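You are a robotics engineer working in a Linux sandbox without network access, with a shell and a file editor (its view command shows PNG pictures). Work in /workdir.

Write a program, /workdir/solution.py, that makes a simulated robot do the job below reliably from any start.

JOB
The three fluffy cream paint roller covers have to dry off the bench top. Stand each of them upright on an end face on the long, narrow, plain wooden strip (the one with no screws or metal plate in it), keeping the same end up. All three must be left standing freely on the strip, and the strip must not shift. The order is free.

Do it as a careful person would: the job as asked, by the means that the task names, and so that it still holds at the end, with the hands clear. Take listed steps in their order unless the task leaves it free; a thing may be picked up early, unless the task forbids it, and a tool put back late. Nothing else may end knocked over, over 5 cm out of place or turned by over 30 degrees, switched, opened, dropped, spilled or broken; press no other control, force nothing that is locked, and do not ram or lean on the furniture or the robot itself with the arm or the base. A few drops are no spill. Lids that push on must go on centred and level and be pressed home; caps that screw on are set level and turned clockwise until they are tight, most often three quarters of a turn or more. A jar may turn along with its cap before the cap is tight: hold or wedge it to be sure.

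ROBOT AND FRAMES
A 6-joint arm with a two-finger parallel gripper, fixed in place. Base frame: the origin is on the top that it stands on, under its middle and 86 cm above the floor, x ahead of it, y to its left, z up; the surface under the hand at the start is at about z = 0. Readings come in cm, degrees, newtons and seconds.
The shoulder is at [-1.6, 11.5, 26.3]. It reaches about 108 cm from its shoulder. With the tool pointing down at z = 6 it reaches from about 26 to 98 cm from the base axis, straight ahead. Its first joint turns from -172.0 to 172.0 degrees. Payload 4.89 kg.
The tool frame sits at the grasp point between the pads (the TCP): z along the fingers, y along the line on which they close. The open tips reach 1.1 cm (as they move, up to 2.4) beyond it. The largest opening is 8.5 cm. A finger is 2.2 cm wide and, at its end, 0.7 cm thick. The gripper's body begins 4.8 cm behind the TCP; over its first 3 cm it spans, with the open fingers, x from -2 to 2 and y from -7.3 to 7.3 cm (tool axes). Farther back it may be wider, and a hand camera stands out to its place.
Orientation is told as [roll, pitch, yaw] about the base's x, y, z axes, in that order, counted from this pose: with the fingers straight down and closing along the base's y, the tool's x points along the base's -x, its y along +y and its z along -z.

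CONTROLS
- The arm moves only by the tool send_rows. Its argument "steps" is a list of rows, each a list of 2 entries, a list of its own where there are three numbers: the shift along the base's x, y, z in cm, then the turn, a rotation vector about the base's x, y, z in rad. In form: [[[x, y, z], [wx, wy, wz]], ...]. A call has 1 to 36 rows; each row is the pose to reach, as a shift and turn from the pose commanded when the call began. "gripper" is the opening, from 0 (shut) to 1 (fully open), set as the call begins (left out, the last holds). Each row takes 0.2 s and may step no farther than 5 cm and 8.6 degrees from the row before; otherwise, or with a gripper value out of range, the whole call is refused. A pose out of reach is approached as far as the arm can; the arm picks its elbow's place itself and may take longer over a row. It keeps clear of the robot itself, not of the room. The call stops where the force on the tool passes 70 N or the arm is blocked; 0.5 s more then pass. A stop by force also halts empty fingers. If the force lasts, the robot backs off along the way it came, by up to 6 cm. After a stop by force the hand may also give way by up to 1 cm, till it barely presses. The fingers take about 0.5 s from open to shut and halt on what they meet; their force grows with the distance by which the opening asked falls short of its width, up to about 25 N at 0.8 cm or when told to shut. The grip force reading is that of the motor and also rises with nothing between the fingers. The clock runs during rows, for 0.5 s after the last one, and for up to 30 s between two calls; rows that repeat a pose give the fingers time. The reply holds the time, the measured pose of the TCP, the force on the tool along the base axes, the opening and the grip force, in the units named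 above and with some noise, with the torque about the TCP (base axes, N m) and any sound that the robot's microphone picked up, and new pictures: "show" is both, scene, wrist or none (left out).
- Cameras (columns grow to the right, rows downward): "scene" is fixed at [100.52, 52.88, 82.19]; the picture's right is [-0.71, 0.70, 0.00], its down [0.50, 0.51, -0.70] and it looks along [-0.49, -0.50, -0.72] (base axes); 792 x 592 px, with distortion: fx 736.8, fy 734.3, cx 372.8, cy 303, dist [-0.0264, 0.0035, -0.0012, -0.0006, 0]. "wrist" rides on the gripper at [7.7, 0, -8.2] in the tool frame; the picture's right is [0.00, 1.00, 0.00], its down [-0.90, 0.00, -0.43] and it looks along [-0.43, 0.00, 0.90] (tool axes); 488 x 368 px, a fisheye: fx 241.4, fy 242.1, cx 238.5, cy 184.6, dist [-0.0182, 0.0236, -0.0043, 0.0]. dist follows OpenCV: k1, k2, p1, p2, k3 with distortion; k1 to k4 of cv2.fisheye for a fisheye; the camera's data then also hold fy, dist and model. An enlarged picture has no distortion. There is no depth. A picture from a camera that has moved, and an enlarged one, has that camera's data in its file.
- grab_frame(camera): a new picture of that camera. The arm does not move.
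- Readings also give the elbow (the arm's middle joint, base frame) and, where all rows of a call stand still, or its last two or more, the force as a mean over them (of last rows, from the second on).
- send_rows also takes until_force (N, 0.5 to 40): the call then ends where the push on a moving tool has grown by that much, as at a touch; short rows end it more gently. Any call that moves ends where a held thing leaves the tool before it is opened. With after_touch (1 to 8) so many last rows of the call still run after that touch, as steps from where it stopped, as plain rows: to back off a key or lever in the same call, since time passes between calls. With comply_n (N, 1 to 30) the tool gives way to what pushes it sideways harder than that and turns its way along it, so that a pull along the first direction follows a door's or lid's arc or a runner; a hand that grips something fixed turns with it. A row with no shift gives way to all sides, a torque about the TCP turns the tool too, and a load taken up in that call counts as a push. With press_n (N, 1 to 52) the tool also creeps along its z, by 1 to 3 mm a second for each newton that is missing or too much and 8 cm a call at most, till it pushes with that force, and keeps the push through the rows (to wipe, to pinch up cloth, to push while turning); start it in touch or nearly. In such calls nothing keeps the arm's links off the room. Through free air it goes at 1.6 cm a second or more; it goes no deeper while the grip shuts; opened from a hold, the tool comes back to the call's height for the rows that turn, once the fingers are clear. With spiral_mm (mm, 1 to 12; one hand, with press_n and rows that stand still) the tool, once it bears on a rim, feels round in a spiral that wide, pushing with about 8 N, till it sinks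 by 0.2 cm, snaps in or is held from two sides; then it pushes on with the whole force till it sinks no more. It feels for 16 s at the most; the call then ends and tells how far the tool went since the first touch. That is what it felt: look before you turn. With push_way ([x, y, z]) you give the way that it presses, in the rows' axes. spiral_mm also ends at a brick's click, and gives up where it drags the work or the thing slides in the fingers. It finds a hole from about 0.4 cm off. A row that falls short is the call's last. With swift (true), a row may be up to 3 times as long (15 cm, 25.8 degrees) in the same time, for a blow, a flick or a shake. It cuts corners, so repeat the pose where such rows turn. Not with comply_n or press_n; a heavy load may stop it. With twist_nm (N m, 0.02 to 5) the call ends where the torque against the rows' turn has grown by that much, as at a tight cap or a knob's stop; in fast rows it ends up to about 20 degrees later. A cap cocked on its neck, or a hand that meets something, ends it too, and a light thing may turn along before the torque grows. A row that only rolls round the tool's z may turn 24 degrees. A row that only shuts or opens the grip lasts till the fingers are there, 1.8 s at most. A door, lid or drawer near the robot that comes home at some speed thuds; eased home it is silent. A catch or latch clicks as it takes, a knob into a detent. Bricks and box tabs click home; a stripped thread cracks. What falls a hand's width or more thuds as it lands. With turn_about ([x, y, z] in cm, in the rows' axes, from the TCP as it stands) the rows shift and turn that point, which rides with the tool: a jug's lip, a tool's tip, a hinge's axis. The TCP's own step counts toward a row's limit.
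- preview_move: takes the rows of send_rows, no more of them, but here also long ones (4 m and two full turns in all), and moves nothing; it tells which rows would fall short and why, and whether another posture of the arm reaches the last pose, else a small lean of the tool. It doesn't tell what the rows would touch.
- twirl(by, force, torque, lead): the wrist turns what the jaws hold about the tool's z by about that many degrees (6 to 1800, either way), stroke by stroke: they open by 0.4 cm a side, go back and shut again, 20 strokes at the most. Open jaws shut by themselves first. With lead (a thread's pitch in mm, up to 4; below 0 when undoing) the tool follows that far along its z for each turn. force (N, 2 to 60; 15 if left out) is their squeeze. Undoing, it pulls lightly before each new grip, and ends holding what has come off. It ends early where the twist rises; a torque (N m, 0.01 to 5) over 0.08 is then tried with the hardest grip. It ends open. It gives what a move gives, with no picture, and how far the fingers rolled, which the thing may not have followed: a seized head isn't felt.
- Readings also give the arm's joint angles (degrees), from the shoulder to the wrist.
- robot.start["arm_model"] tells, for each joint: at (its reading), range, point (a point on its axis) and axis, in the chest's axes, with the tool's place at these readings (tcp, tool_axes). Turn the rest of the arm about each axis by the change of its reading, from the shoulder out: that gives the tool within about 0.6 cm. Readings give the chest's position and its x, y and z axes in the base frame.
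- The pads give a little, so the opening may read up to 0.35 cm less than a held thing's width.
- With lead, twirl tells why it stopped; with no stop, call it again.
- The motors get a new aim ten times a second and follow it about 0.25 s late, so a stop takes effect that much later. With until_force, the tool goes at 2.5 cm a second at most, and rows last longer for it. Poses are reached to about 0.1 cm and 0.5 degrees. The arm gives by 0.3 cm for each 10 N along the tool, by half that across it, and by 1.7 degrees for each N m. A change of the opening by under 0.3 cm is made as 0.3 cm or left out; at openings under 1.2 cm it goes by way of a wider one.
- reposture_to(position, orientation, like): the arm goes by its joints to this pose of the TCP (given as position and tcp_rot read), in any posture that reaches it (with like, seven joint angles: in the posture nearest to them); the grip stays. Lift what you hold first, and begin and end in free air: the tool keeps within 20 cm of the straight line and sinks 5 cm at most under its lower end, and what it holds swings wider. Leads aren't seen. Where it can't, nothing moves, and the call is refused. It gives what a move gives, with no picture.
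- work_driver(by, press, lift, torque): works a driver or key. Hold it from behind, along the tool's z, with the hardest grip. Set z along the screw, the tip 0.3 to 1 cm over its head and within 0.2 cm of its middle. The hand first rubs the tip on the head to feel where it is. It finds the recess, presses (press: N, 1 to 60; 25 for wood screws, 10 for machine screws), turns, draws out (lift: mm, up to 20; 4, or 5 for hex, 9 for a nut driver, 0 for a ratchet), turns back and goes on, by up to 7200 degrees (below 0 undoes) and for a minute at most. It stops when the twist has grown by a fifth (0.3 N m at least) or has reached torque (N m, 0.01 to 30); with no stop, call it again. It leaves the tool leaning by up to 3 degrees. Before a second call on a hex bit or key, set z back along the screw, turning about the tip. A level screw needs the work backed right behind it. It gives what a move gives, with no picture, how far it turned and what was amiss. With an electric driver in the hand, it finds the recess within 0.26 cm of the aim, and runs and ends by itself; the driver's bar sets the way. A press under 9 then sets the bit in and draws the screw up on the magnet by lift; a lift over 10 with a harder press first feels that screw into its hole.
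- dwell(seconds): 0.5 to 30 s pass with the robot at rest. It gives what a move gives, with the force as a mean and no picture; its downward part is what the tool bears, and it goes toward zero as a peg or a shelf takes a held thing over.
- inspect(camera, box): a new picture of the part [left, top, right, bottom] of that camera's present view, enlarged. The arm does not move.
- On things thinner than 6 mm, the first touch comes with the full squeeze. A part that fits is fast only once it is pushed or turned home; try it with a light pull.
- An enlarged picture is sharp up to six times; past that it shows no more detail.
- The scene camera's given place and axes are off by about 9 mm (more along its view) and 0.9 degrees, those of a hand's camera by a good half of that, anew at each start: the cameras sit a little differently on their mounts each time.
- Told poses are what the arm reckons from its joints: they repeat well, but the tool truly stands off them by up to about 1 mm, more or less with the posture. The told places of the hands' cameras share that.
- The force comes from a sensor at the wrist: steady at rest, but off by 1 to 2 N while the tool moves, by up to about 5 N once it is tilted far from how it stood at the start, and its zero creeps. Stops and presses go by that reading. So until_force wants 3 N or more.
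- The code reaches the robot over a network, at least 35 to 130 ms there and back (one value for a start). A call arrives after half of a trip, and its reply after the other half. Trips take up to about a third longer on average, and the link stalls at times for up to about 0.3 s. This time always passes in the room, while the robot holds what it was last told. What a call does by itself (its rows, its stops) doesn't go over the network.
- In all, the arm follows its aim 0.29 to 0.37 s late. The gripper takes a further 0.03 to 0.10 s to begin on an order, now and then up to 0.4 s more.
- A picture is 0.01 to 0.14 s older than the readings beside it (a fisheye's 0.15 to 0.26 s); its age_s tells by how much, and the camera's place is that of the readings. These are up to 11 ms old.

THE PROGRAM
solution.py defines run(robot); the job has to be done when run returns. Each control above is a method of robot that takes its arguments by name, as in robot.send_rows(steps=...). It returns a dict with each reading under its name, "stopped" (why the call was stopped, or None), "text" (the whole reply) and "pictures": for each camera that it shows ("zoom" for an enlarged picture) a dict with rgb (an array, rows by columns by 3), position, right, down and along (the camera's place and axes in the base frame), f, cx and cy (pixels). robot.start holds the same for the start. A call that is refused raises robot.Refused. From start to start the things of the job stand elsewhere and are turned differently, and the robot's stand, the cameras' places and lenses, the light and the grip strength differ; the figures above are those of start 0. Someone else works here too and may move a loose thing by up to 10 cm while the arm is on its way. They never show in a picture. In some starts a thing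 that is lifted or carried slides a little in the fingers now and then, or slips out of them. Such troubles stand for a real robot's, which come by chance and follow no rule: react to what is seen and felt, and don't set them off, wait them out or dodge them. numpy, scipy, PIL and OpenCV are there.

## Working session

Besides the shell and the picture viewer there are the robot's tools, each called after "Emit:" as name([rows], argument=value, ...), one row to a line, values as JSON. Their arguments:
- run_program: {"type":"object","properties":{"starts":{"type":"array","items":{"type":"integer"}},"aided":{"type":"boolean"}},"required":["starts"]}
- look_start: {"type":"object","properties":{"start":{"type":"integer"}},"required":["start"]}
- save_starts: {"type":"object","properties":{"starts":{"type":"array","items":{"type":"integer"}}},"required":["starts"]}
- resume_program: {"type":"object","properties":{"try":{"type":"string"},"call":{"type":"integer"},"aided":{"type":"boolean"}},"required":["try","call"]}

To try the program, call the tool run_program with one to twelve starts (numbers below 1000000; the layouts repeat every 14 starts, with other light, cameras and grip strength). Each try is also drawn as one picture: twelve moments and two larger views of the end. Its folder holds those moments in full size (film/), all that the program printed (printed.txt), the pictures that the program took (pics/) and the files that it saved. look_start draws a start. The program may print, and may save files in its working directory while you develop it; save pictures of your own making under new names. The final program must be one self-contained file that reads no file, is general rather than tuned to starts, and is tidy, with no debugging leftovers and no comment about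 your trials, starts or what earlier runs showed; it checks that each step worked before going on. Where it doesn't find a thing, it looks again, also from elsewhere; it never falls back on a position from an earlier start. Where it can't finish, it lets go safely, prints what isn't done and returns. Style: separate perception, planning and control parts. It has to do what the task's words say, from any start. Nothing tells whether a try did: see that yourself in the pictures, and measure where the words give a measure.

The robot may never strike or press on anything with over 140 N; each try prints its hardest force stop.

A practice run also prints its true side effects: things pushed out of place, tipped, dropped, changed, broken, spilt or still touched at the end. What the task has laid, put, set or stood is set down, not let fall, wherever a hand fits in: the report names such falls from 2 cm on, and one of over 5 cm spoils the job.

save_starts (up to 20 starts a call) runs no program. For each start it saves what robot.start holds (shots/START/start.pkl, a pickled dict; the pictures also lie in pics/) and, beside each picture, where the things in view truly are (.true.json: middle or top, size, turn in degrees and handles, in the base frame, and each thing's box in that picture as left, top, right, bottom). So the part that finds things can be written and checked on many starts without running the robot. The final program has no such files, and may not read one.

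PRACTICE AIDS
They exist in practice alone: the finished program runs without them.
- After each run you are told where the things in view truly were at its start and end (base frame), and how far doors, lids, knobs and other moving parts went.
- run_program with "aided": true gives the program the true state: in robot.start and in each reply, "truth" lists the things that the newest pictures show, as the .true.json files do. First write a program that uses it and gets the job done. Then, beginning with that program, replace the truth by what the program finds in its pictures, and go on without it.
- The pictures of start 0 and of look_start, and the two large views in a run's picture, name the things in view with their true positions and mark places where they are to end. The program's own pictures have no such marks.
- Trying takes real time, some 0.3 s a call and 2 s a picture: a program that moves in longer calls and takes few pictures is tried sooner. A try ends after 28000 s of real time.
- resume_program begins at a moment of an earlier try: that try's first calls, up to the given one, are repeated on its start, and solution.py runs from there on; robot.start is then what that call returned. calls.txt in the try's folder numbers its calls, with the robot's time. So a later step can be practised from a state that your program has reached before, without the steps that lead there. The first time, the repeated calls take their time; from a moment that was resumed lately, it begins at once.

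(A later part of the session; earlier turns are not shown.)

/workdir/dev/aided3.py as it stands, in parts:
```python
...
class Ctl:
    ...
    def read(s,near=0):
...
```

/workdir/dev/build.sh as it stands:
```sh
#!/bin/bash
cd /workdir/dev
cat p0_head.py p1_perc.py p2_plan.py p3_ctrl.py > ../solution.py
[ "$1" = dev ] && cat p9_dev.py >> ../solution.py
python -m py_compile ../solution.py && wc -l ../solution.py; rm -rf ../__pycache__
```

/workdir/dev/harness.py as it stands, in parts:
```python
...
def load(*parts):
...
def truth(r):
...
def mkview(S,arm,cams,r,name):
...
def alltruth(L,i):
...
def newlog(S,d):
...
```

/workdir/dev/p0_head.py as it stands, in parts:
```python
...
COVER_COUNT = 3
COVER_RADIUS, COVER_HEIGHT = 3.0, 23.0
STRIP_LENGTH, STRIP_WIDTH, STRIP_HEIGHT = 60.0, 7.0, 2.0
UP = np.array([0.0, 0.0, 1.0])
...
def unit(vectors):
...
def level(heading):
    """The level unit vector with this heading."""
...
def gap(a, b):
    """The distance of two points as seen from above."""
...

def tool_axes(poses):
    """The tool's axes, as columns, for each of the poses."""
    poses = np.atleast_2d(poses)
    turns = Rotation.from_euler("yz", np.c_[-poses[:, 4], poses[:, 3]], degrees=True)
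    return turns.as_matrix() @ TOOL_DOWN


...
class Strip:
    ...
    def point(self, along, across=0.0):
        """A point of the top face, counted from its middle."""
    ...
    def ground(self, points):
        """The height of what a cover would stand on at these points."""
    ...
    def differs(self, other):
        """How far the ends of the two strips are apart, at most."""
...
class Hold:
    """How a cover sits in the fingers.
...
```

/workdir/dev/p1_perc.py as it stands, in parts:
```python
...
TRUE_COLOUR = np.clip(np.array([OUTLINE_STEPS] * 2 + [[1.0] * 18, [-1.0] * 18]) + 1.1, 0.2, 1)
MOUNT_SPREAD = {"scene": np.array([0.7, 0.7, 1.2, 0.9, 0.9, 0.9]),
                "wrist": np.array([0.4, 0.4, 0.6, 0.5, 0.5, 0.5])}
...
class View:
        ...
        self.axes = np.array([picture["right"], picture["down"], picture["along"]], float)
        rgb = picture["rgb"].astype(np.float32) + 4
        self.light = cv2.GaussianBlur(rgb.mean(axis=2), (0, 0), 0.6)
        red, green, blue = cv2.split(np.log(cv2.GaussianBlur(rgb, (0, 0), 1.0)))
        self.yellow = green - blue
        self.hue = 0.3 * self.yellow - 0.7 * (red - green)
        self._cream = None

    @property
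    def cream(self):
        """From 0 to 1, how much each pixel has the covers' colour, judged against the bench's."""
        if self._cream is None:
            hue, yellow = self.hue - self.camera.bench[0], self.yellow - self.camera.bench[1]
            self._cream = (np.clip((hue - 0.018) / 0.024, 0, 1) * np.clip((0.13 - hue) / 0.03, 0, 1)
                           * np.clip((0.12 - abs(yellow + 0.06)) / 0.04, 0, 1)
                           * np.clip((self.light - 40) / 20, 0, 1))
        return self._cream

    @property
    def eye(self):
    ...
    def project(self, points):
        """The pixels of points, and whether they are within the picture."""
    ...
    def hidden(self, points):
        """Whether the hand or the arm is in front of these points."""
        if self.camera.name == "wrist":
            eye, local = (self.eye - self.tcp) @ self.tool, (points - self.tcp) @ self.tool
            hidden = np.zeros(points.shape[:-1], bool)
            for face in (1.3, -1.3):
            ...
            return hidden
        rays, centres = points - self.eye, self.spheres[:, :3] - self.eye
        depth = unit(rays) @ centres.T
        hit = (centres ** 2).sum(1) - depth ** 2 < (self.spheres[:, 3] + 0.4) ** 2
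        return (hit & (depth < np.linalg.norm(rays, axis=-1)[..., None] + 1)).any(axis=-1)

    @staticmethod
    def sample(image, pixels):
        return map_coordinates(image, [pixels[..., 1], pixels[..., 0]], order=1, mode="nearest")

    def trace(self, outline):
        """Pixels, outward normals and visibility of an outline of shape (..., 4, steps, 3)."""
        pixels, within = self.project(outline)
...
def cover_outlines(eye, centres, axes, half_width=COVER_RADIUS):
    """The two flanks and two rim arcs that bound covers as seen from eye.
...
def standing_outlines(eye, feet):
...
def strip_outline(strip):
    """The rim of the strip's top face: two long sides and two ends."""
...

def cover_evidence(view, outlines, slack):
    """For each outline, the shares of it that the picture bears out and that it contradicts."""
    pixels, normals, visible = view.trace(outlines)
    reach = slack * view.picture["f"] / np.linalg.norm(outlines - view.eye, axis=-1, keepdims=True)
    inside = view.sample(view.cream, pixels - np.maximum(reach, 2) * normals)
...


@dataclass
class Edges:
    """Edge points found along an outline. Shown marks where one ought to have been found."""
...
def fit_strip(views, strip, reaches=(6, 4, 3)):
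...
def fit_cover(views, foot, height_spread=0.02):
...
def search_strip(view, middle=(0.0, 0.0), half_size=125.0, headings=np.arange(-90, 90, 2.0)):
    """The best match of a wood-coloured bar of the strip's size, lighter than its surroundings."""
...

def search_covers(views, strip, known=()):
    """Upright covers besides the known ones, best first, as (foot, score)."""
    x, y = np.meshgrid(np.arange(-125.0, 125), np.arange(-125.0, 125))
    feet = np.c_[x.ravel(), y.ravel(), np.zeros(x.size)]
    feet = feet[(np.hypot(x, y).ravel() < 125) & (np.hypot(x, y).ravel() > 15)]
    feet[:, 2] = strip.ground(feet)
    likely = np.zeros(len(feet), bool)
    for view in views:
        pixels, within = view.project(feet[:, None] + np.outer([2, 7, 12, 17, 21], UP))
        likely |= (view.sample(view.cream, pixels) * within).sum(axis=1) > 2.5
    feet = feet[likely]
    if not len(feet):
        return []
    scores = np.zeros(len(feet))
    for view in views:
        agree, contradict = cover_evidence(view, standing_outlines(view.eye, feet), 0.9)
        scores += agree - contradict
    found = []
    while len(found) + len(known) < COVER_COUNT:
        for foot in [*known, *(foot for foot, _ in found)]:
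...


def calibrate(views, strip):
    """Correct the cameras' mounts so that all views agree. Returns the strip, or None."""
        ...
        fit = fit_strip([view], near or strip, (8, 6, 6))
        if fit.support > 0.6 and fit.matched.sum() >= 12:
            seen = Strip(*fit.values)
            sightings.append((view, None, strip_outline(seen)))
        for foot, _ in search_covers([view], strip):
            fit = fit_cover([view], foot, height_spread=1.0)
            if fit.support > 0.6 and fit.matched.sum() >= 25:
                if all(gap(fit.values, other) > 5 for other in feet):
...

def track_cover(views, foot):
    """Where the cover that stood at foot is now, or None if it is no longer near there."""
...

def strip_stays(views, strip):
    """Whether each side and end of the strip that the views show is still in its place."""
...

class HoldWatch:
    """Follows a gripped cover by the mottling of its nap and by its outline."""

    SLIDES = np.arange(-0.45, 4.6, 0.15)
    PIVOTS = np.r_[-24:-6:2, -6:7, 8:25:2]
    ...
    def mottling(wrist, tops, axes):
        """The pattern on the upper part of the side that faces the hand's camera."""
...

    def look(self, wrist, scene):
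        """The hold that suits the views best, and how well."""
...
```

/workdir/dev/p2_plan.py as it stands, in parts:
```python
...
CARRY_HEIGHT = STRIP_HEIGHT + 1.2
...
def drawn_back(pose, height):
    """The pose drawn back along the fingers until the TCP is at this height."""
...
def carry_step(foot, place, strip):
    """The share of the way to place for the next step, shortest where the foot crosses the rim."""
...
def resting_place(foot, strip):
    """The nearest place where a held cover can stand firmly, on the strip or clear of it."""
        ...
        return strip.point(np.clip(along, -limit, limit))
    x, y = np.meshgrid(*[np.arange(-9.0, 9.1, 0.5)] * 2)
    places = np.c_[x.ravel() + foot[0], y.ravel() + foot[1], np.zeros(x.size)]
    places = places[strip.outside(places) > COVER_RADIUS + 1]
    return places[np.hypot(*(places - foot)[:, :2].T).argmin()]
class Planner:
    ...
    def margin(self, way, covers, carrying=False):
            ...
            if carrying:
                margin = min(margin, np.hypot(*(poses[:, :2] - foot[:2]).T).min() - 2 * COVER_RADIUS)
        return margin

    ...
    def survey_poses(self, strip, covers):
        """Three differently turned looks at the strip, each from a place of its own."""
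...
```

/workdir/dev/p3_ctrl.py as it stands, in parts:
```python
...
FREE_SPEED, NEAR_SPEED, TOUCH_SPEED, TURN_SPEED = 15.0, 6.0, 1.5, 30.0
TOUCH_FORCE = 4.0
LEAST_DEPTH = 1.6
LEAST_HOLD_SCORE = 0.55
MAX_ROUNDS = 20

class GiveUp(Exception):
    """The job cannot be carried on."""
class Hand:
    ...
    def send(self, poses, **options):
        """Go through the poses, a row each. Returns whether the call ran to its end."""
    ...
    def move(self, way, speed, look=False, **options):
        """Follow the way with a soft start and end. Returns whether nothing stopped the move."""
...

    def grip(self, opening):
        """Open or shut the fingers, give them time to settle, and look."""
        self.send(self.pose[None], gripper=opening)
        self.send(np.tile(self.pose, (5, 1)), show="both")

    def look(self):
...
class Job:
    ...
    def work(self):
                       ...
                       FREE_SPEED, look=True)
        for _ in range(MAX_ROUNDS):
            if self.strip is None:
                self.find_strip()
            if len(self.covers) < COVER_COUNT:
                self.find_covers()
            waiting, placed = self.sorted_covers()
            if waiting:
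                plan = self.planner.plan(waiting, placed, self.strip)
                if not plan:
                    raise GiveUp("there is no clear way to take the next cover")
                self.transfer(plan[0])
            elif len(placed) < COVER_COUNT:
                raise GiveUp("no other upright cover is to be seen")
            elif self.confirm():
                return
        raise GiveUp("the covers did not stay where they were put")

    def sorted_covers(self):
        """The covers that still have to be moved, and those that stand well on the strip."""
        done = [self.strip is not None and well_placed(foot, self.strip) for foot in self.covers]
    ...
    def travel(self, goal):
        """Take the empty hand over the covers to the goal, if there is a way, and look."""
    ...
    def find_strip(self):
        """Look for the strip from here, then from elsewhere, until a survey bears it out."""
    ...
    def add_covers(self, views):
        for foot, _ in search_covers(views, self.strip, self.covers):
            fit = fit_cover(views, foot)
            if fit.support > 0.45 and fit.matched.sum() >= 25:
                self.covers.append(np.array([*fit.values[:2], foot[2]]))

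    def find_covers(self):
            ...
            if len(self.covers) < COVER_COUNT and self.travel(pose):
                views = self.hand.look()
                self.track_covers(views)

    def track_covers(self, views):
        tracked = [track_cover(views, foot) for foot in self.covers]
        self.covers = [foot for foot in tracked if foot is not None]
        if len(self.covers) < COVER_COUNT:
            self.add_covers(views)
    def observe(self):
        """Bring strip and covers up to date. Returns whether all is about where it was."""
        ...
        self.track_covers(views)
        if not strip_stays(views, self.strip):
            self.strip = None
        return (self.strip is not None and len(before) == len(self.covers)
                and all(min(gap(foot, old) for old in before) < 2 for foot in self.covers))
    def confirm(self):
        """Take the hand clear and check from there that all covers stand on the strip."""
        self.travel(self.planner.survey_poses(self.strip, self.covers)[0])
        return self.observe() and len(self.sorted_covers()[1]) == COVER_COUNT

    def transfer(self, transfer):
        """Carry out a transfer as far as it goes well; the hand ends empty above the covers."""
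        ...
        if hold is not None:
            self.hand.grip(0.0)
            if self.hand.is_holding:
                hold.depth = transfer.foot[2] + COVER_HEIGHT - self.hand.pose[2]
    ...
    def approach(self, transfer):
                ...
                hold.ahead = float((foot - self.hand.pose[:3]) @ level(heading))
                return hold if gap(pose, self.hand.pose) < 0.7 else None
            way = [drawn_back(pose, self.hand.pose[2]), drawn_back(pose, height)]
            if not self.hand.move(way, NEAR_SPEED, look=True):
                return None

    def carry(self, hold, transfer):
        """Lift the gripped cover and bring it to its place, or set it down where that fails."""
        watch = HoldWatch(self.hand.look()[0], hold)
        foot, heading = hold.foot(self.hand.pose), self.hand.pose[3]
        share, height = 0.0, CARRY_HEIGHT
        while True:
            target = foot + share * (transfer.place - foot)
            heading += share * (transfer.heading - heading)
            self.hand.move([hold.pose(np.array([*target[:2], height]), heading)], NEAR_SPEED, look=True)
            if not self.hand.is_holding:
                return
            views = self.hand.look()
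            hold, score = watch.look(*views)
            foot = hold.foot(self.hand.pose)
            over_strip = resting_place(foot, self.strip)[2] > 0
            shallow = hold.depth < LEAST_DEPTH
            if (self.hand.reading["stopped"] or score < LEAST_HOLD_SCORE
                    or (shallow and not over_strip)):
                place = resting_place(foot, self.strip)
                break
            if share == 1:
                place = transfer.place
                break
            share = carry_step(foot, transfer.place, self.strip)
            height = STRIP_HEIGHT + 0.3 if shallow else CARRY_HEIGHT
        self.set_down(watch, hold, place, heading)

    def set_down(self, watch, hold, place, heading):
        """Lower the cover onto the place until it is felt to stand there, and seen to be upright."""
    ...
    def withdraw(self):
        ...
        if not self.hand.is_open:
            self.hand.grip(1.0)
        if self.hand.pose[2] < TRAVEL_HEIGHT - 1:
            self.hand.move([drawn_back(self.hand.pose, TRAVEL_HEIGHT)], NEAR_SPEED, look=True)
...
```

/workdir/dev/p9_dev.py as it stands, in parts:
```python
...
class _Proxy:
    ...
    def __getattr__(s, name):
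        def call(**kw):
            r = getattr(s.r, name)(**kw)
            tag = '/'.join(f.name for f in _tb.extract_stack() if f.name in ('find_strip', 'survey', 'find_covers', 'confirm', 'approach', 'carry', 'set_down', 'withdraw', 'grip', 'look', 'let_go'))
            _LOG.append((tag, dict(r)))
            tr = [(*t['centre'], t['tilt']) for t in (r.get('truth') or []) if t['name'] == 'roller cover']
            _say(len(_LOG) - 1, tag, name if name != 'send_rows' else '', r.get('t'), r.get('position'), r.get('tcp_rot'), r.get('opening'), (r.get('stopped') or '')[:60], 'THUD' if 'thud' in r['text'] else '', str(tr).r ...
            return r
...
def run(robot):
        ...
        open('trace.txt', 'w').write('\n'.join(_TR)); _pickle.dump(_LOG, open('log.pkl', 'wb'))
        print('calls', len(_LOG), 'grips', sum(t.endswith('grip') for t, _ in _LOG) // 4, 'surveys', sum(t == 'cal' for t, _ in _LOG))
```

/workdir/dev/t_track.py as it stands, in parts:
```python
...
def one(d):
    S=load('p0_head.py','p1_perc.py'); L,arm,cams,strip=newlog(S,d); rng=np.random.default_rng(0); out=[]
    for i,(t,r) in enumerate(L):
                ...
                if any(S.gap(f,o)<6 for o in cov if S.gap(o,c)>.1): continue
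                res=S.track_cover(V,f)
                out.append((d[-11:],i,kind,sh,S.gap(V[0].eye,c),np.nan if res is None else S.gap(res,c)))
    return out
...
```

```bash
cd /workdir/dev && python - <<'E'
s=open('p1_perc.py').read()
def rep(a,b,n=1):
    global s
    assert s.count(a)==n,(a,s.count(a)); s=s.replace(a,b)
rep('''        rays, centres = points - self.eye, self.spheres[:, :3] - self.eye
        depth = unit(rays) @ centres.T
        hit = (centres ** 2).sum(1) - depth ** 2 < (self.spheres[:, 3] + 0.4) ** 2
        return (hit & (depth < np.linalg.norm(rays, axis=-1)[..., None] + 1)).any(axis=-1)
''','''        depths = self.hits(points, self.spheres[:, :3], self.spheres[:, 3] + 0.4)
        return depths < np.linalg.norm(points - self.eye, axis=-1) + 1

    def in_line(self, points, feet):
        """Whether these points are in front of or behind one of the covers that stand at feet."""
        centres = np.reshape(feet, (-1, 1, 3)) + np.outer(np.linspace(1, COVER_HEIGHT - 1, 8), UP)
        return self.hits(points, centres.reshape(-1, 3), COVER_RADIUS + 0.9) < np.inf

    def hits(self, points, centres, radii):
        """How far off the first sphere is on the line of sight through each point."""
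        depths = unit(points - self.eye) @ (centres - self.eye).T
        hit = (depths > 0) & (((centres - self.eye) ** 2).sum(1) - depths ** 2 < radii ** 2)
        return np.min(depths, axis=-1, where=hit, initial=np.inf)
''')
rep('''def cover_evidence(view, outlines, slack):
    """For each outline, the shares of it that the picture bears out and that it contradicts."""
    pixels, normals, visible = view.trace(outlines)
''','''def cover_evidence(view, outlines, slack, others=()):
    """For each outline, the shares of it that the picture bears out and that it contradicts."""
    pixels, normals, visible = view.trace(outlines)
    visible &= ~view.in_line(outlines, others)
''')
rep('''@dataclass
class Edges:''','''def standing_scores(views, feet, slack, others):
    """How well the views bear out one more cover, besides the others, at each of the feet."""
    scores = sum(np.subtract(*cover_evidence(view, standing_outlines(view.eye, feet), slack, others))
                 for view in views)
    for other in others:
        scores[np.hypot(*(feet - other)[:, :2].T) < LEAST_GAP] = -np.inf
    return scores


@dataclass
class Edges:''')
rep('''    @property
    def support(self):
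        return self.matched.sum() / max(self.shown.sum(), 1)
''','''    def holds(self, share, count=25):
        """Whether at least this share of the outline, and so many points, lie on edges."""
        return self.matched.sum() >= max(share * self.shown.sum(), count)
''')
a=s.index('def search_covers'); b=s.index('def calibrate')
s=s[:a]+'''def search_covers(views, strip, known=()):
    """The feet of upright covers besides the known ones, the clearest first."""
    feet = grid(125, 1.0)
    feet = feet[abs(np.linalg.norm(feet, axis=1) - 70) < 55]
    feet[:, 2] = strip.ground(feet)
    likely = np.zeros(len(feet), bool)
    for view in views:
        pixels, within = view.project(feet[:, None] + np.outer([2, 7, 12, 17, 21], UP))
        likely |= (view.sample(view.cream, pixels) * within).sum(axis=1) > 2.5
    feet, found = feet[likely], []
    while len(feet) and len(found) + len(known) < COVER_COUNT:
        scores = standing_scores(views, feet, 0.9, [*known, *found])
        if scores.max() > 0.2:
            found.append(feet[scores.argmax()])
        feet = feet[scores > 0.2]
    return found


'''+s[b:]
rep('''        if fit.support > 0.6 and fit.matched.sum() >= 12:
            seen = Strip(*fit.values)
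            sightings.append((view, None, strip_outline(seen)))
        for foot, _ in search_covers([view], strip):''','''        if fit.holds(0.6, 12):
            sightings.append((view, None, strip_outline(Strip(*fit.values))))
        for foot in search_covers([view], strip):''')
rep("if fit.support > 0.6 and fit.matched.sum() >= 25:","if fit.holds(0.6):")
a=s.index('def track_cover'); b=s.index('def strip_stays')
s=s[:a]+'''def track_cover(views, foot, others, strip):
    """Where the cover that stood at foot is now, or None if it is no longer near there."""
    feet = foot + grid(11, 1.0)
    moved = np.linalg.norm(feet - foot, axis=1) > 1.5
    feet[moved, 2] = strip.ground(feet[moved])
    scores = standing_scores(views, feet, 0.8, others) - 0.2 * moved
    best = scores.argmax()
    if scores[best] < -0.15:
        return None
    close = [view for view in views if view.camera.name == "wrist" and gap(view.eye, feet[best]) < 25
             and standing_scores([view], feet[[best]], 0.8, ())[0] > 0.25]
    if close or moved[best]:
        fit = fit_cover(close or views, feet[best])
        if fit.holds(0.5) and gap(fit.values, feet[best]) < 2.5:
            return np.array([*fit.values[:2], feet[best, 2]])
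    return None if moved[best] else foot


'''+s[b:]
rep('''class HoldWatch:''','''def moved_strip(views, strip):
    """The strip in its new place if the views show that it has been moved, else None."""
    if not strip_stays(views, strip):
        for view in views:
            guess, score = search_strip(view, (strip.x, strip.y), 48.0)
            if score > 0.45:
                fit = fit_strip(views, guess)
                if fit.holds(0.6) and strip_stays(views, Strip(*fit.values)):
                    return Strip(*fit.values) if strip.differs(Strip(*fit.values)) > 0.8 else None
    return None


class HoldWatch:''')
a=s.index('    SLIDES = '); b=s.index('    @staticmethod\n    def mottling')
s=s[:a]+'''    NEAR = np.array(list(itertools.product(np.arange(-4, 5) * 0.15, (-0.2, 0, 0.2), range(-3, 4))))
    WIDE = np.array(list(itertools.product(np.arange(-4.6, 1.1, 0.2), np.arange(-1.6, 1.7, 0.4),
                                           (-24, -19, -15, -11, -8, -5, -3, 0, 3, 5, 8, 11, 15, 19, 24))))

    def __init__(self, wrist, scene, hold):
        self.first = self.last = np.array([hold.depth, hold.ahead, hold.slant])
        self.nap = self.mottling(wrist, *self.locate(wrist, self.first[None]))[0]
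        self.score = self.best(wrist, scene, self.first[None])[1]

    @staticmethod
    def locate(view, holds):
        """The top's middle and the axes of a cover for each row [depth, ahead, slant]."""
        axes = Hold.axes(view.tool, holds[:, 2])
        return view.tcp + axes[:, :, 2] * holds[:, :1] + axes[:, :, 0] * holds[:, 1:2], axes

'''+s[b:]
a=s.index('    def look(self, wrist, scene):')
s=s[:a]+'''    def best(self, wrist, scene, holds):
        tops, axes = self.locate(wrist, holds)
        centres = tops - COVER_HEIGHT / 2 * axes[:, :, 2]
        scores = self.mottling(wrist, tops, axes) @ self.nap
        for view, slack in ((wrist, 0.2), (scene, 0.6)):
            outlines = cover_outlines(view.eye, centres, axes, wrist.opening / 2)
            scores += 0.5 * np.subtract(*cover_evidence(view, outlines, slack))
        return holds[scores.argmax()], float(scores.max())

    def look(self, wrist, scene):
        """The hold that suits the views best, and how well; sought widely if the last one won't do."""
        hold, score = self.best(wrist, scene, self.last + self.NEAR)
        if score < max(self.score - 0.15, 0.85):
            rough, _ = self.best(wrist, scene, self.first + self.WIDE)
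            hold, score = max((hold, score), self.best(wrist, scene, rough + self.NEAR),
                              key=lambda match: match[1])
        self.last, self.score = hold, score
        return Hold(*hold), score
'''
rep('''MOUNT_SPREAD = {''','''LEAST_GAP = 1.8 * COVER_RADIUS
MOUNT_SPREAD = {''')
open('p1_perc.py','w').write(s)
s=open('p0_head.py').read()
rep('''def tool_axes(poses):''','''def grid(reach, step):
    """Level offsets in a square grid, out to reach on each side."""
    x, y = np.meshgrid(*[np.arange(-reach, reach + step / 2, step)] * 2)
    return np.c_[x.ravel(), y.ravel(), np.zeros(x.size)]


def tool_axes(poses):''')
open('p0_head.py','w').write(s)
E
sed -i 's/res=S.track_cover(V,f)/f[2]=strip.ground(f) if kind=="moved" else f[2]; res=S.track_cover(V,f,[np.array([*o[:2],2.*(o[2]>1)]) for o in cov if S.gap(o,c)>.1],strip)/' t_track.py
sed -i 's/out.append((d\[-11:\],i,kind/out.append((d[-11:],(i,t[0]),kind/' t_track.py
time python t_track.py
```

```text
same near 1 327 lost 0 max 0.9438955238855392 [('007_start14', (51, 'a'), 0.9)]
moved 323 lost 32 good 280 wrong 11 [('007_start17', (51, 'w'), 2.8, 1.2), ('008_start11', (6, 'a'), 2.1, 2.1), ('008_start11', (32, 'a'), 3.9, 3.9), ('008_start12', (8, 'a'), 3.0, 3.0), ('/008_start6', (6, 'a'), 2.1, 2.1), ('/008_start6', (8, 'a'), 4.4, 1.1), ('/008_start6', (11, 'a'), 2.7, 2.7), ('/008_start8', (64, 'c'), 2.2, 2.2), ('/008_start9', (8, 'a'), 3.0, 3.0), ('/008_start9', (25, 'a'), 2.7, 2.7), ('/008_start9', (40, 'w'), 3.6, 3.6)]
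same near 0 191 lost 0 max 0.20000000000000595 []
moved 189 lost 13 good 162 wrong 14 [('007_start14', (52, 'a'), 2.8, 3.9), ('007_start17', (6, 'a'), 2.1, 2.1), ('007_start17', (7, 'a'), 8.9, 1.4), ('007_start17', (27, 'w'), 7.5, 1.6), ('008_start11', (50, 'a'), 2.8, 2.8), ('008_start15', (44, 'a'), 2.7, 2.7), ('008_start15', (46, 'a'), 3.6, 3.2), ('008_start19', (55, 'a'), 2.3, 2.3), ('/008_start5', (64, 'a'), 2.2, 2.2), ('/008_start5', (65, 'a'), 2.5, 2.5), ('/008_start7', (6, 'a'), 2.1, 2.1), ('/008_start8', (8, 'a'), 3.0, 3.0), ('/008_start8', (48, 'a'), 5.3, 5.3), ('/008_start9', (60, 'w'), 8.4, 2.5)]
real	1m21.075s
user	1m46.977s
sys	0m9.589s
```

```bash
cd /workdir/dev && cat > t_track2.py <<'E'
from harness import *
from multiprocessing import Pool
def one(d):
    S=load('p0_head.py','p1_perc.py'); L,arm,cams,strip=newlog(S,d); rng=np.random.default_rng(0); out=[]
    for i,(t,r) in enumerate(L):
        if t not in('approach',) or len(r.get('pictures') or {})<2: continue
        cov,st=alltruth(L,i); V=[mkview(S,arm,cams,r,n) for n in('wrist','scene')]
        now=truth(r)[0]
        c=min(cov,key=lambda c:S.gap(c,V[0].tcp+V[0].tool[:,2]*(V[0].tcp[2]-19.5)/-V[0].tool[2,2]))
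        if not any(S.gap(c,n)<.01 for n in now): continue
        c=c.copy(); c[2]=0
        for sh in(0.3,1,1.7,2.5,3.5):
            f=c+sh*S.level(rng.uniform(0,360))
            res=S.track_cover(V,f,[np.array([*o[:2],2.*(o[2]>1)]) for o in cov if S.gap(o,c)>.1],strip)
            out.append((d[-11:],i,round(r['position'][2]),round(-r['tcp_rot'][1]),sh,np.nan if res is None else round(S.gap(res,c),2),res is f))
    return out
with Pool(2) as p: R=sum(p.map(one,sorted(glob.glob('../runs/00[78]_start*'))),[])
print(len(R),np.nanmean([r[5] for r in R]))
for r in R:
    if not r[5]<0.7 or r[6]: print(r)
E
time python t_track2.py
```

```text
605 0.20111298482293422
('007_start17', 7, 26, 25, 0.3, 0.72, False)
('007_start17', 7, 26, 25, 1, 0.73, False)
('007_start17', 7, 26, 25, 1.7, 0.73, False)
('007_start17', 7, 26, 25, 2.5, 0.73, False)
('007_start17', 7, 26, 25, 3.5, 0.71, False)
('007_start17', 8, 20, 25, 0.3, 0.3, True)
('007_start17', 8, 20, 25, 1, 1.0, True)
('007_start17', 8, 20, 25, 1.7, 1.7, True)
('/008_start1', 28, 19, 0, 0.3, 0.3, True)
('/008_start1', 28, 19, 0, 1, 1.0, True)
('/008_start1', 28, 19, 0, 1.7, 1.7, True)
('/008_start1', 28, 19, 0, 2.5, nan, False)
('/008_start1', 28, 19, 0, 3.5, nan, False)
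('/008_start1', 45, 19, 0, 2.5, nan, False)
('008_start15', 29, 19, 0, 0.3, 0.3, True)
('008_start15', 29, 19, 0, 1, 1.0, True)
('008_start15', 29, 19, 0, 1.7, 1.7, True)
('008_start15', 29, 19, 0, 2.5, nan, False)
('008_start15', 29, 19, 0, 3.5, nan, False)
('008_start19', 30, 19, 0, 0.3, 0.3, True)
('008_start19', 30, 19, 0, 1, 1.0, True)
('008_start19', 30, 19, 0, 1.7, nan, False)
('008_start19', 30, 19, 0, 2.5, 2.5, True)
('008_start19', 30, 19, 0, 3.5, nan, False)
('/008_start2', 49, 19, 0, 0.3, 0.3, True)
('/008_start5', 45, 30, 0, 1.7, 1.7, True)
('/008_start5', 46, 26, 0, 0.3, 0.3, True)
('/008_start5', 47, 19, 0, 0.3, 0.3, True)
('/008_start5', 47, 19, 0, 1, 1.0, True)
('/008_start5', 47, 19, 0, 1.7, 1.7, True)
('/008_start5', 47, 19, 0, 2.5, nan, False)
('/008_start5', 66, 19, 0, 1.7, 1.7, True)
('/008_start6', 8, 20, 25, 1, 1.1, False)
('/008_start6', 12, 20, 25, 1.7, 1.7, True)
('/008_start6', 31, 19, 0, 0.3, 0.3, True)
('/008_start6', 31, 19, 0, 1.7, 1.7, True)
('/008_start6', 31, 19, 0, 2.5, nan, False)
('/008_start6', 31, 19, 0, 3.5, nan, False)
('/008_start6', 51, 19, 0, 1, 1.0, True)
('/008_start6', 51, 19, 0, 3.5, nan, False)
('/008_start7', 6, 30, 40, 0.3, 0.76, False)
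('/008_start7', 6, 30, 40, 1, 0.76, False)
('/008_start7', 6, 30, 40, 1.7, 0.76, False)
('/008_start7', 6, 30, 40, 2.5, 0.76, False)
('/008_start7', 6, 30, 40, 3.5, 0.76, False)
('/008_start8', 8, 20, 45, 2.5, 1.1, False)
('/008_start8', 8, 20, 45, 3.5, nan, False)
('/008_start9', 8, 20, 45, 0.3, 0.3, True)
real	0m43.122s
user	1m3.951s
sys	0m6.056s
```

```bash
cd /workdir/dev && python - <<'E'
s=open('p1_perc.py').read()
a=s.index('def track_cover'); b=s.index('def strip_stays')
s=s[:a]+'''def track_cover(views, foot, others, strip):
    """Where the cover that stood at foot is now, or None if it is no longer near there."""
    feet = foot + grid(11, 1.0)
    moved = np.linalg.norm(feet - foot, axis=1) > 1.5
    feet[moved, 2] = strip.ground(feet[moved])
    scores = standing_scores(views, feet, 0.8, others) - 0.2 * moved
    best = scores.argmax()
    if scores[best] < -0.15:
        return None
    feet = feet[best] + grid(1.5, 0.3)
    for view in views:
        if view.camera.name == "wrist" and gap(view.eye, feet.mean(axis=0)) < 25:
            scores = standing_scores([view], feet, 0.4, ())
            fit = fit_cover([view], feet[scores.argmax()])
            if scores.max() > 0.15 and fit.holds(0.5):
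                return np.array([*fit.values[:2], feet[0, 2]])
    if not moved[best]:
        return foot
    fit = fit_cover(views, feet.mean(axis=0))
    return np.array([*fit.values[:2], feet[0, 2]]) if fit.holds(0.5) else None


'''+s[b:]
open('p1_perc.py','w').write(s)
E
time python t_track2.py; python t_track.py
```

```text
605 0.19844628099173553
('007_start17', 7, 26, 25, 0.3, 0.72, False)
('007_start17', 7, 26, 25, 1, 0.73, False)
('007_start17', 7, 26, 25, 1.7, 0.72, False)
('007_start17', 7, 26, 25, 2.5, 0.72, False)
('007_start17', 7, 26, 25, 3.5, 0.73, False)
('007_start17', 8, 20, 25, 0.3, 0.3, True)
('007_start17', 8, 20, 25, 1, 1.0, True)
('/008_start1', 28, 19, 0, 0.3, 0.3, True)
('/008_start1', 28, 19, 0, 1, 1.0, True)
('/008_start1', 28, 19, 0, 1.7, 1.7, True)
('/008_start1', 45, 19, 0, 1.7, 1.7, True)
('008_start15', 29, 19, 0, 0.3, 0.3, True)
('008_start15', 29, 19, 0, 1, 1.0, True)
('008_start15', 29, 19, 0, 1.7, 1.7, True)
('008_start19', 30, 19, 0, 0.3, 0.3, True)
('008_start19', 30, 19, 0, 1, 1.0, True)
('008_start19', 30, 19, 0, 2.5, 2.5, True)
('/008_start5', 47, 19, 0, 0.3, 0.3, True)
('/008_start5', 47, 19, 0, 1, 1.0, True)
('/008_start5', 47, 19, 0, 1.7, 1.7, True)
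('/008_start6', 8, 20, 25, 1.7, 1.81, False)
('/008_start6', 8, 20, 25, 3.5, 2.15, False)
('/008_start6', 31, 19, 0, 1, 1.0, True)
('/008_start6', 31, 19, 0, 1.7, 1.7, True)
('/008_start6', 51, 19, 0, 1, 1.0, True)
('/008_start6', 51, 19, 0, 1.7, 1.7, True)
('/008_start7', 6, 30, 40, 0.3, 0.76, False)
('/008_start7', 6, 30, 40, 1, 0.76, False)
('/008_start7', 6, 30, 40, 1.7, 0.76, False)
('/008_start7', 6, 30, 40, 2.5, 0.76, False)
('/008_start7', 6, 30, 40, 3.5, 0.76, False)
same near 1 327 lost 0 max 0.930049107416958 [('007_start14', (51, 'a'), 0.9)]
moved 323 lost 3 good 307 wrong 13 [('007_start14', (73, 'c'), 5.3, 2.1), ('007_start17', (51, 'w'), 2.8, 1.2), ('008_start11', (6, 'a'), 2.1, 2.1), ('008_start11', (32, 'a'), 3.9, 3.9), ('008_start11', (70, 'c'), 8.4, 2.6), ('008_start12', (8, 'a'), 3.0, 3.0), ('/008_start6', (6, 'a'), 2.1, 2.1), ('/008_start6', (8, 'a'), 4.4, 2.4), ('/008_start6', (11, 'a'), 2.7, 2.7), ('/008_start8', (64, 'c'), 2.2, 2.2), ('/008_start9', (8, 'a'), 3.0, 3.0), ('/008_start9', (25, 'a'), 2.7, 2.7), ('/008_start9', (40, 'w'), 3.6, 3.6)]
same near 0 191 lost 0 max 0.20000000000000595 []
moved 189 lost 11 good 164 wrong 14 [('007_start14', (52, 'a'), 2.8, 3.9), ('007_start17', (6, 'a'), 2.1, 2.1), ('007_start17', (7, 'a'), 8.9, 1.4), ('007_start17', (27, 'w'), 7.5, 1.6), ('008_start11', (50, 'a'), 2.8, 2.8), ('008_start15', (44, 'a'), 2.7, 2.7), ('008_start15', (46, 'a'), 3.6, 3.2), ('008_start19', (55, 'a'), 2.3, 2.3), ('/008_start5', (64, 'a'), 2.2, 2.2), ('/008_start5', (65, 'a'), 2.5, 2.5), ('/008_start7', (6, 'a'), 2.1, 2.1), ('/008_start8', (8, 'a'), 3.0, 3.0), ('/008_start8', (48, 'a'), 5.3, 5.3), ('/008_start9', (60, 'w'), 8.4, 2.5)]
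real	0m26.292s
user	0m42.866s
sys	0m4.502s
```

```bash
cd /workdir/dev && sed -n 6,20p ../runs/008_start6/trace.txt | cut -c1-170; cat > t_close.py <<'E'
from harness import *
from multiprocessing import Pool
def one(d):
    S=load('p0_head.py','p1_perc.py'); L,arm,cams,strip=newlog(S,d); rng=np.random.default_rng(0); out=[]
    for i,(t,r) in enumerate(L):
        if t not in('approach',) or len(r.get('pictures') or {})<2: continue
        cov,st=alltruth(L,i); V=[mkview(S,arm,cams,r,n) for n in('wrist','scene')]
        now=truth(r)[0]
        c=min(cov,key=lambda c:S.gap(c,V[0].tcp+V[0].tool[:,2]*(V[0].tcp[2]-19.5)/-V[0].tool[2,2]))
        if not any(S.gap(c,n)<.01 for n in now): continue
        c=c.copy(); c[2]=0; f=c+.3*S.level(rng.uniform(0,360)); h=r['tcp_rot'][2]; e=[]
        for W in(V[:1],V):
            fit=S.fit_cover(W,f); e+=[(fit.values-c)@S.level(h),(fit.values-c)@S.level(h+90)]
        out.append((round(r['position'][2]/3),-r['tcp_rot'][1]>10,*e))
    return out
with Pool(2) as p: R=np.array(sum(p.map(one,sorted(glob.glob('../runs/00[78]_start*'))),[]))
for lean in(0,1):
  for z in((10,),(9,),(6,7)):
    a=R[np.isin(R[:,0],z)&(R[:,1]==lean),2:]; print(lean,z,len(a),'mean',a.mean(0),'sd',a.std(0),'max',abs(a).max(0))
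E
python t_close.py
```

```text
6 approach  28.50 [67.78, -70.14, 29.95] [0.1, -25.0, -48.3] 8.53   [(71.0,-73.7,11.5,0),(61.9,-51.8,11.5,0),(41.1,-41.4,11.5,0)]
    observe True True [ 71.1  -73.77   0.  ] [ 41.17 -41.39   0.  ] [ 62.05 -51.84   0.  ]
7 approach  31.00 [69.06, -71.53, 26.01] [0.1, -25.0, -48.8] 8.53   [(71.0,-73.7,11.5,0),(61.9,-51.8,11.5,0),(41.1,-41.4,11.5,0)]
    observe True True [ 71.24 -73.99   0.  ] [ 41.17 -41.39   0.  ] [ 62.05 -51.84   0.  ]
8 approach  34.20 [71.31, -73.96, 19.52] [0.1, -25.0, -48.8] 8.53   [(71.0,-73.7,11.5,0),(61.9,-51.8,11.5,0),(41.1,-41.4,11.5,0)]
    observe True True [ 71.53 -74.67   0.  ] [ 41.17 -41.39   0.  ] [ 62.05 -51.84   0.  ]
9 withdraw  38.50 [67.16, -69.23, 32.98] [0.1, -25.0, -48.8] 8.53   [(71.0,-73.7,11.5,0),(61.9,-51.8,11.5,0),(41.1,-41.4,11.5,0)]
    observe True True [ 71.09 -73.76   0.  ] [ 41.17 -41.39   0.  ] [ 62.05 -51.84   0.  ]
10 approach  41.00 [67.82, -70.09, 30.02] [-0.2, -25.0, -48.3] 8.53   [(71.0,-73.7,11.5,0),(61.9,-51.8,11.5,0),(41.1,-41.4,11.5,0)]
    observe True True [ 71.06 -73.7    0.  ] [ 41.17 -41.39   0.  ] [ 62.05 -51.84   0.  ]
11 approach  43.50 [69.05, -71.52, 26.05] [-0.2, -25.0, -48.3] 8.53   [(71.0,-73.7,11.5,0),(61.9,-51.8,11.5,0),(41.1,-41.4,11.5,0)]
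    observe True True [ 71.23 -74.     0.  ] [ 41.17 -41.39   0.  ] [ 62.05 -51.84   0.  ]
12 approach  46.60 [71.29, -73.91, 19.51] [-0.2, -25.0, -48.8] 8.53   [(71.0,-73.7,11.5,0),(61.9,-51.8,11.5,0),(41.1,-41.4,11.5,0)]
    observe True True [ 71.03 -73.64   0.  ] [ 41.17 -41.39   0.  ] [ 62.05 -51.84   0.  ]
13 grip  48.50 [71.26, -73.99, 19.96] [0.3, -25.1, -49.0] 3.21   [(71.1,-73.7,11.5,1),(61.9,-51.8,11.5,0),(41.1,-41.4,11.5,0)]
0 (10,) 28 mean [0.02 0.01 0.03 0.02] sd [0.1  0.07 0.09 0.05] max [0.26 0.18 0.19 0.17]
0 (9,) 27 mean [0.09 0.01 0.06 0.02] sd [0.11 0.07 0.09 0.06] max [0.33 0.19 0.22 0.18]
0 (6, 7) 27 mean [0.13 0.01 0.07 0.02] sd [0.13 0.08 0.09 0.08] max [0.43 0.21 0.24 0.2 ]
1 (10,) 14 mean [ 0.21 -0.    0.09  0.01] sd [0.18 0.05 0.14 0.04] max [0.75 0.12 0.29 0.11]
1 (9,) 13 mean [ 0.32 -0.03  0.13  0.01] sd [0.2  0.05 0.18 0.05] max [0.71 0.13 0.33 0.09]
1 (6, 7) 12 mean [0.   0.03 0.03 0.04] sd [0.09 0.05 0.14 0.06] max [0.19 0.13 0.28 0.12]
```

```bash
cd /workdir/dev && python - <<'E'
def rep(a,b,n=1):
    global s
    assert s.count(a)==n,(a,s.count(a)); s=s.replace(a,b)
s=open('p1_perc.py').read()
a=s.index('    feet = feet[best] + grid(1.5, 0.3)'); b=s.index('def strip_stays')
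s=s[:a]+'''    guess = feet[best]
    close = [view for view in views if view.camera.name == "wrist" and gap(view.eye, guess) < 25]
    if close:
        feet = guess + grid(1.5, 0.3)
        scores = standing_scores(close, feet, 0.4, ())
        guess, close = (feet[scores.argmax()], True) if scores.max() > 0.15 else (guess, False)
    if close or moved[best]:
        fit = fit_cover(views, guess)
        if fit.holds(0.5):
            return np.array([*fit.values[:2], guess[2]])
    return None if moved[best] else foot


'''+s[b:]
open('p1_perc.py','w').write(s)

s=open('p2_plan.py').read()
rep('''                margin = min(margin, np.hypot(*(poses[:, :2] - foot[:2]).T).min() - 2 * COVER_RADIUS)
''','''                gaps = np.hypot(*(poses[:, :2] - foot[:2]).T)
                margin = gaps.min(where=gaps < gaps[0], initial=margin + 2 * COVER_RADIUS)
                margin -= 2 * COVER_RADIUS
''')
rep('''    x, y = np.meshgrid(*[np.arange(-9.0, 9.1, 0.5)] * 2)
    places = np.c_[x.ravel() + foot[0], y.ravel() + foot[1], np.zeros(x.size)]
''','''    places = foot * [1, 1, 0] + grid(9, 0.5)
''')
open('p2_plan.py','w').write(s)

s=open('p3_ctrl.py').read()
rep('''TOUCH_FORCE = 4.0
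''','''TOUCH_FORCE, BUMP_FORCE = 4.0, 8.0
WIDEST_OPENING = 8.5
# The pads move forward as they shut, so the hand draws back in step: (opening, retreat).
SQUEEZE_STAGES = ((6.5, 0.0), (5.7, 0.1), (4.7, 0.2), (0.0, 0.15))
''')
rep("MAX_ROUNDS = 20","MAX_ROUNDS, MAX_CARRY_STEPS = 20, 50")
rep('''    def grip(self, opening):
        """Open or shut the fingers, give them time to settle, and look."""
        self.send(self.pose[None], gripper=opening)
        self.send(np.tile(self.pose, (5, 1)), show="both")
''','''    def shut(self):
        """Squeeze by stages without pressing the cover down, let the fingers settle, and look."""
        for opening, retreat in SQUEEZE_STAGES:
            self.send(drawn_back(self.pose, self.pose[2] + retreat)[None],
                      gripper=opening / WIDEST_OPENING)
        self.send(np.tile(self.pose, (6, 1)), show="both")

    def open(self):
        self.send(np.tile(self.pose, (5, 1)), gripper=1.0)
''')
rep('''        for _ in range(MAX_ROUNDS):
            if self.strip is None:
                self.find_strip()
''','''        for _ in range(MAX_ROUNDS):
            afresh = self.strip is None
            if afresh:
                self.find_strip()
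''')
rep('''            if waiting:
                plan = self.planner.plan(waiting, placed, self.strip)
                if not plan:
                    raise GiveUp("there is no clear way to take the next cover")
                self.transfer(plan[0])
            elif len(placed) < COVER_COUNT:
                raise GiveUp("no other upright cover is to be seen")
            elif self.confirm():
                return
''','''            plan = self.planner.plan(waiting, placed, self.strip)
            if plan:
                self.transfer(plan[0])
            elif len(placed) == COVER_COUNT:
                if self.confirm():
                    return
            elif afresh:
                raise GiveUp("there is no clear way to take the next cover" if waiting else
                             "no other upright cover is to be seen")
            else:
                self.strip = None
''')
rep('''        for foot, _ in search_covers(views, self.strip, self.covers):
            fit = fit_cover(views, foot)
            if fit.support > 0.45 and fit.matched.sum() >= 25:
''','''        for foot in search_covers(views, self.strip, self.covers):
            fit = fit_cover(views, foot)
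            if fit.holds(0.45) and all(gap(fit.values, other) > LEAST_GAP for other in self.covers):
''')
rep('''                views = self.hand.look()
                self.track_covers(views)
''','''                self.track_covers(self.hand.look())
''')
rep('''        tracked = [track_cover(views, foot) for foot in self.covers]
        self.covers = [foot for foot in tracked if foot is not None]
        if len''','''        pending, self.covers = list(self.covers), []
        while pending:
            foot = track_cover(views, pending.pop(0), pending + self.covers, self.strip)
            if foot is not None:
                self.covers.append(foot)
        if len''')
rep('''        if not strip_stays(views, self.strip):
            self.strip = None
        return (self''','''        if moved_strip(views, self.strip):
            self.strip = None
        return (self''')
rep('''        self.travel(self.planner.survey_poses(self.strip, self.covers)[0])
        return self.observe() and len(self.sorted_covers()[1]) == COVER_COUNT
''','''        any(self.travel(pose) for pose in self.planner.survey_poses(self.strip, self.covers))
        if not strip_stays(self.hand.look(), self.strip):
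            self.strip = None
        return self.strip is not None and self.observe() and not self.sorted_covers()[0]
''')
rep("            self.hand.grip(0.0)\n","            self.hand.shut()\n")
rep("            self.hand.grip(1.0)\n","            self.hand.open()\n")
rep("gap(pose, self.hand.pose) < 0.7 else","gap(pose, self.hand.pose) < 0.8 else")
rep("            if not self.hand.move(way, NEAR_SPEED, look=True):","            if not self.hand.move(way, NEAR_SPEED, look=True, until_force=BUMP_FORCE):")
a=s.index('    def carry(self'); b=s.index('    def set_down')
s=s[:a]+'''    def carry(self, hold, transfer):
        """Lift the gripped cover and bring it to its place, or set it down where that fails."""
        watch = HoldWatch(*self.hand.look(), hold)
        foot, heading = hold.foot(self.hand.pose), self.hand.pose[3]
        share, height = 0.0, CARRY_HEIGHT
        for _ in range(MAX_CARRY_STEPS):
            target = foot + share * (transfer.place - foot)
            heading += share * (transfer.heading - heading)
            pose = hold.pose(np.array([*target[:2], height]), heading)
            arrived = self.hand.move([pose], NEAR_SPEED, look=True)
            if not self.hand.is_holding:
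                return
            views = self.hand.look()
            hold, score = watch.look(*views)
            foot = hold.foot(self.hand.pose)
            moved = moved_strip(views, self.strip)
            place = resting_place(foot, moved or self.strip)
            shallow = hold.depth < LEAST_DEPTH
            if moved or not arrived or score < LEAST_HOLD_SCORE or (shallow and place[2] == 0):
                break
            if share == 1:
                place = transfer.place
                break
            share = carry_step(foot, transfer.place, self.strip)
            height = STRIP_HEIGHT + 0.3 if shallow else CARRY_HEIGHT
        self.set_down(watch, hold, place, heading)

'''+s[b:]
open('p3_ctrl.py','w').write(s)
s=open('p9_dev.py').read()
rep("'withdraw', 'grip', 'look'","'withdraw', 'shut', 'open', 'look'")
rep("sum(t.endswith('grip') for t, _ in _LOG) // 4","sum(t.endswith('shut') for t, _ in _LOG) // 5")
rep("r.get('opening'), (r","r.get('opening'), 'Fz', (r.get('wrist_force') or [0, 0, 0])[2], (r")
open('p9_dev.py','w').write(s)
E
./build.sh dev; python t_track2.py | head -20
```

```text
1166 ../solution.py
605 0.1341127694859038
('008_start19', 30, 19, 0, 0.3, 0.3, True)
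('008_start19', 30, 19, 0, 1, 1.0, True)
('008_start19', 30, 19, 0, 2.5, 2.5, True)
('008_start19', 30, 19, 0, 3.5, nan, False)
('/008_start5', 47, 19, 0, 1.7, 1.7, True)
('/008_start5', 47, 19, 0, 2.5, nan, False)
```

```bash
cd /workdir/dev && python - <<'E'
s=open('p3_ctrl.py').read()
a='''            self.send(drawn_back(self.pose, self.pose[2] + retreat)[None],
                      gripper=opening / WIDEST_OPENING)
'''
assert a in s
s=s.replace(a,'''            back = np.r_[retreat * tool_axes(self.pose)[0, :, 2], 0, 0]
            self.send(self.pose[None] - back, gripper=opening / WIDEST_OPENING)
''')
open('p3_ctrl.py','w').write(s)
E
./build.sh dev
```

```text
1166 ../solution.py
```

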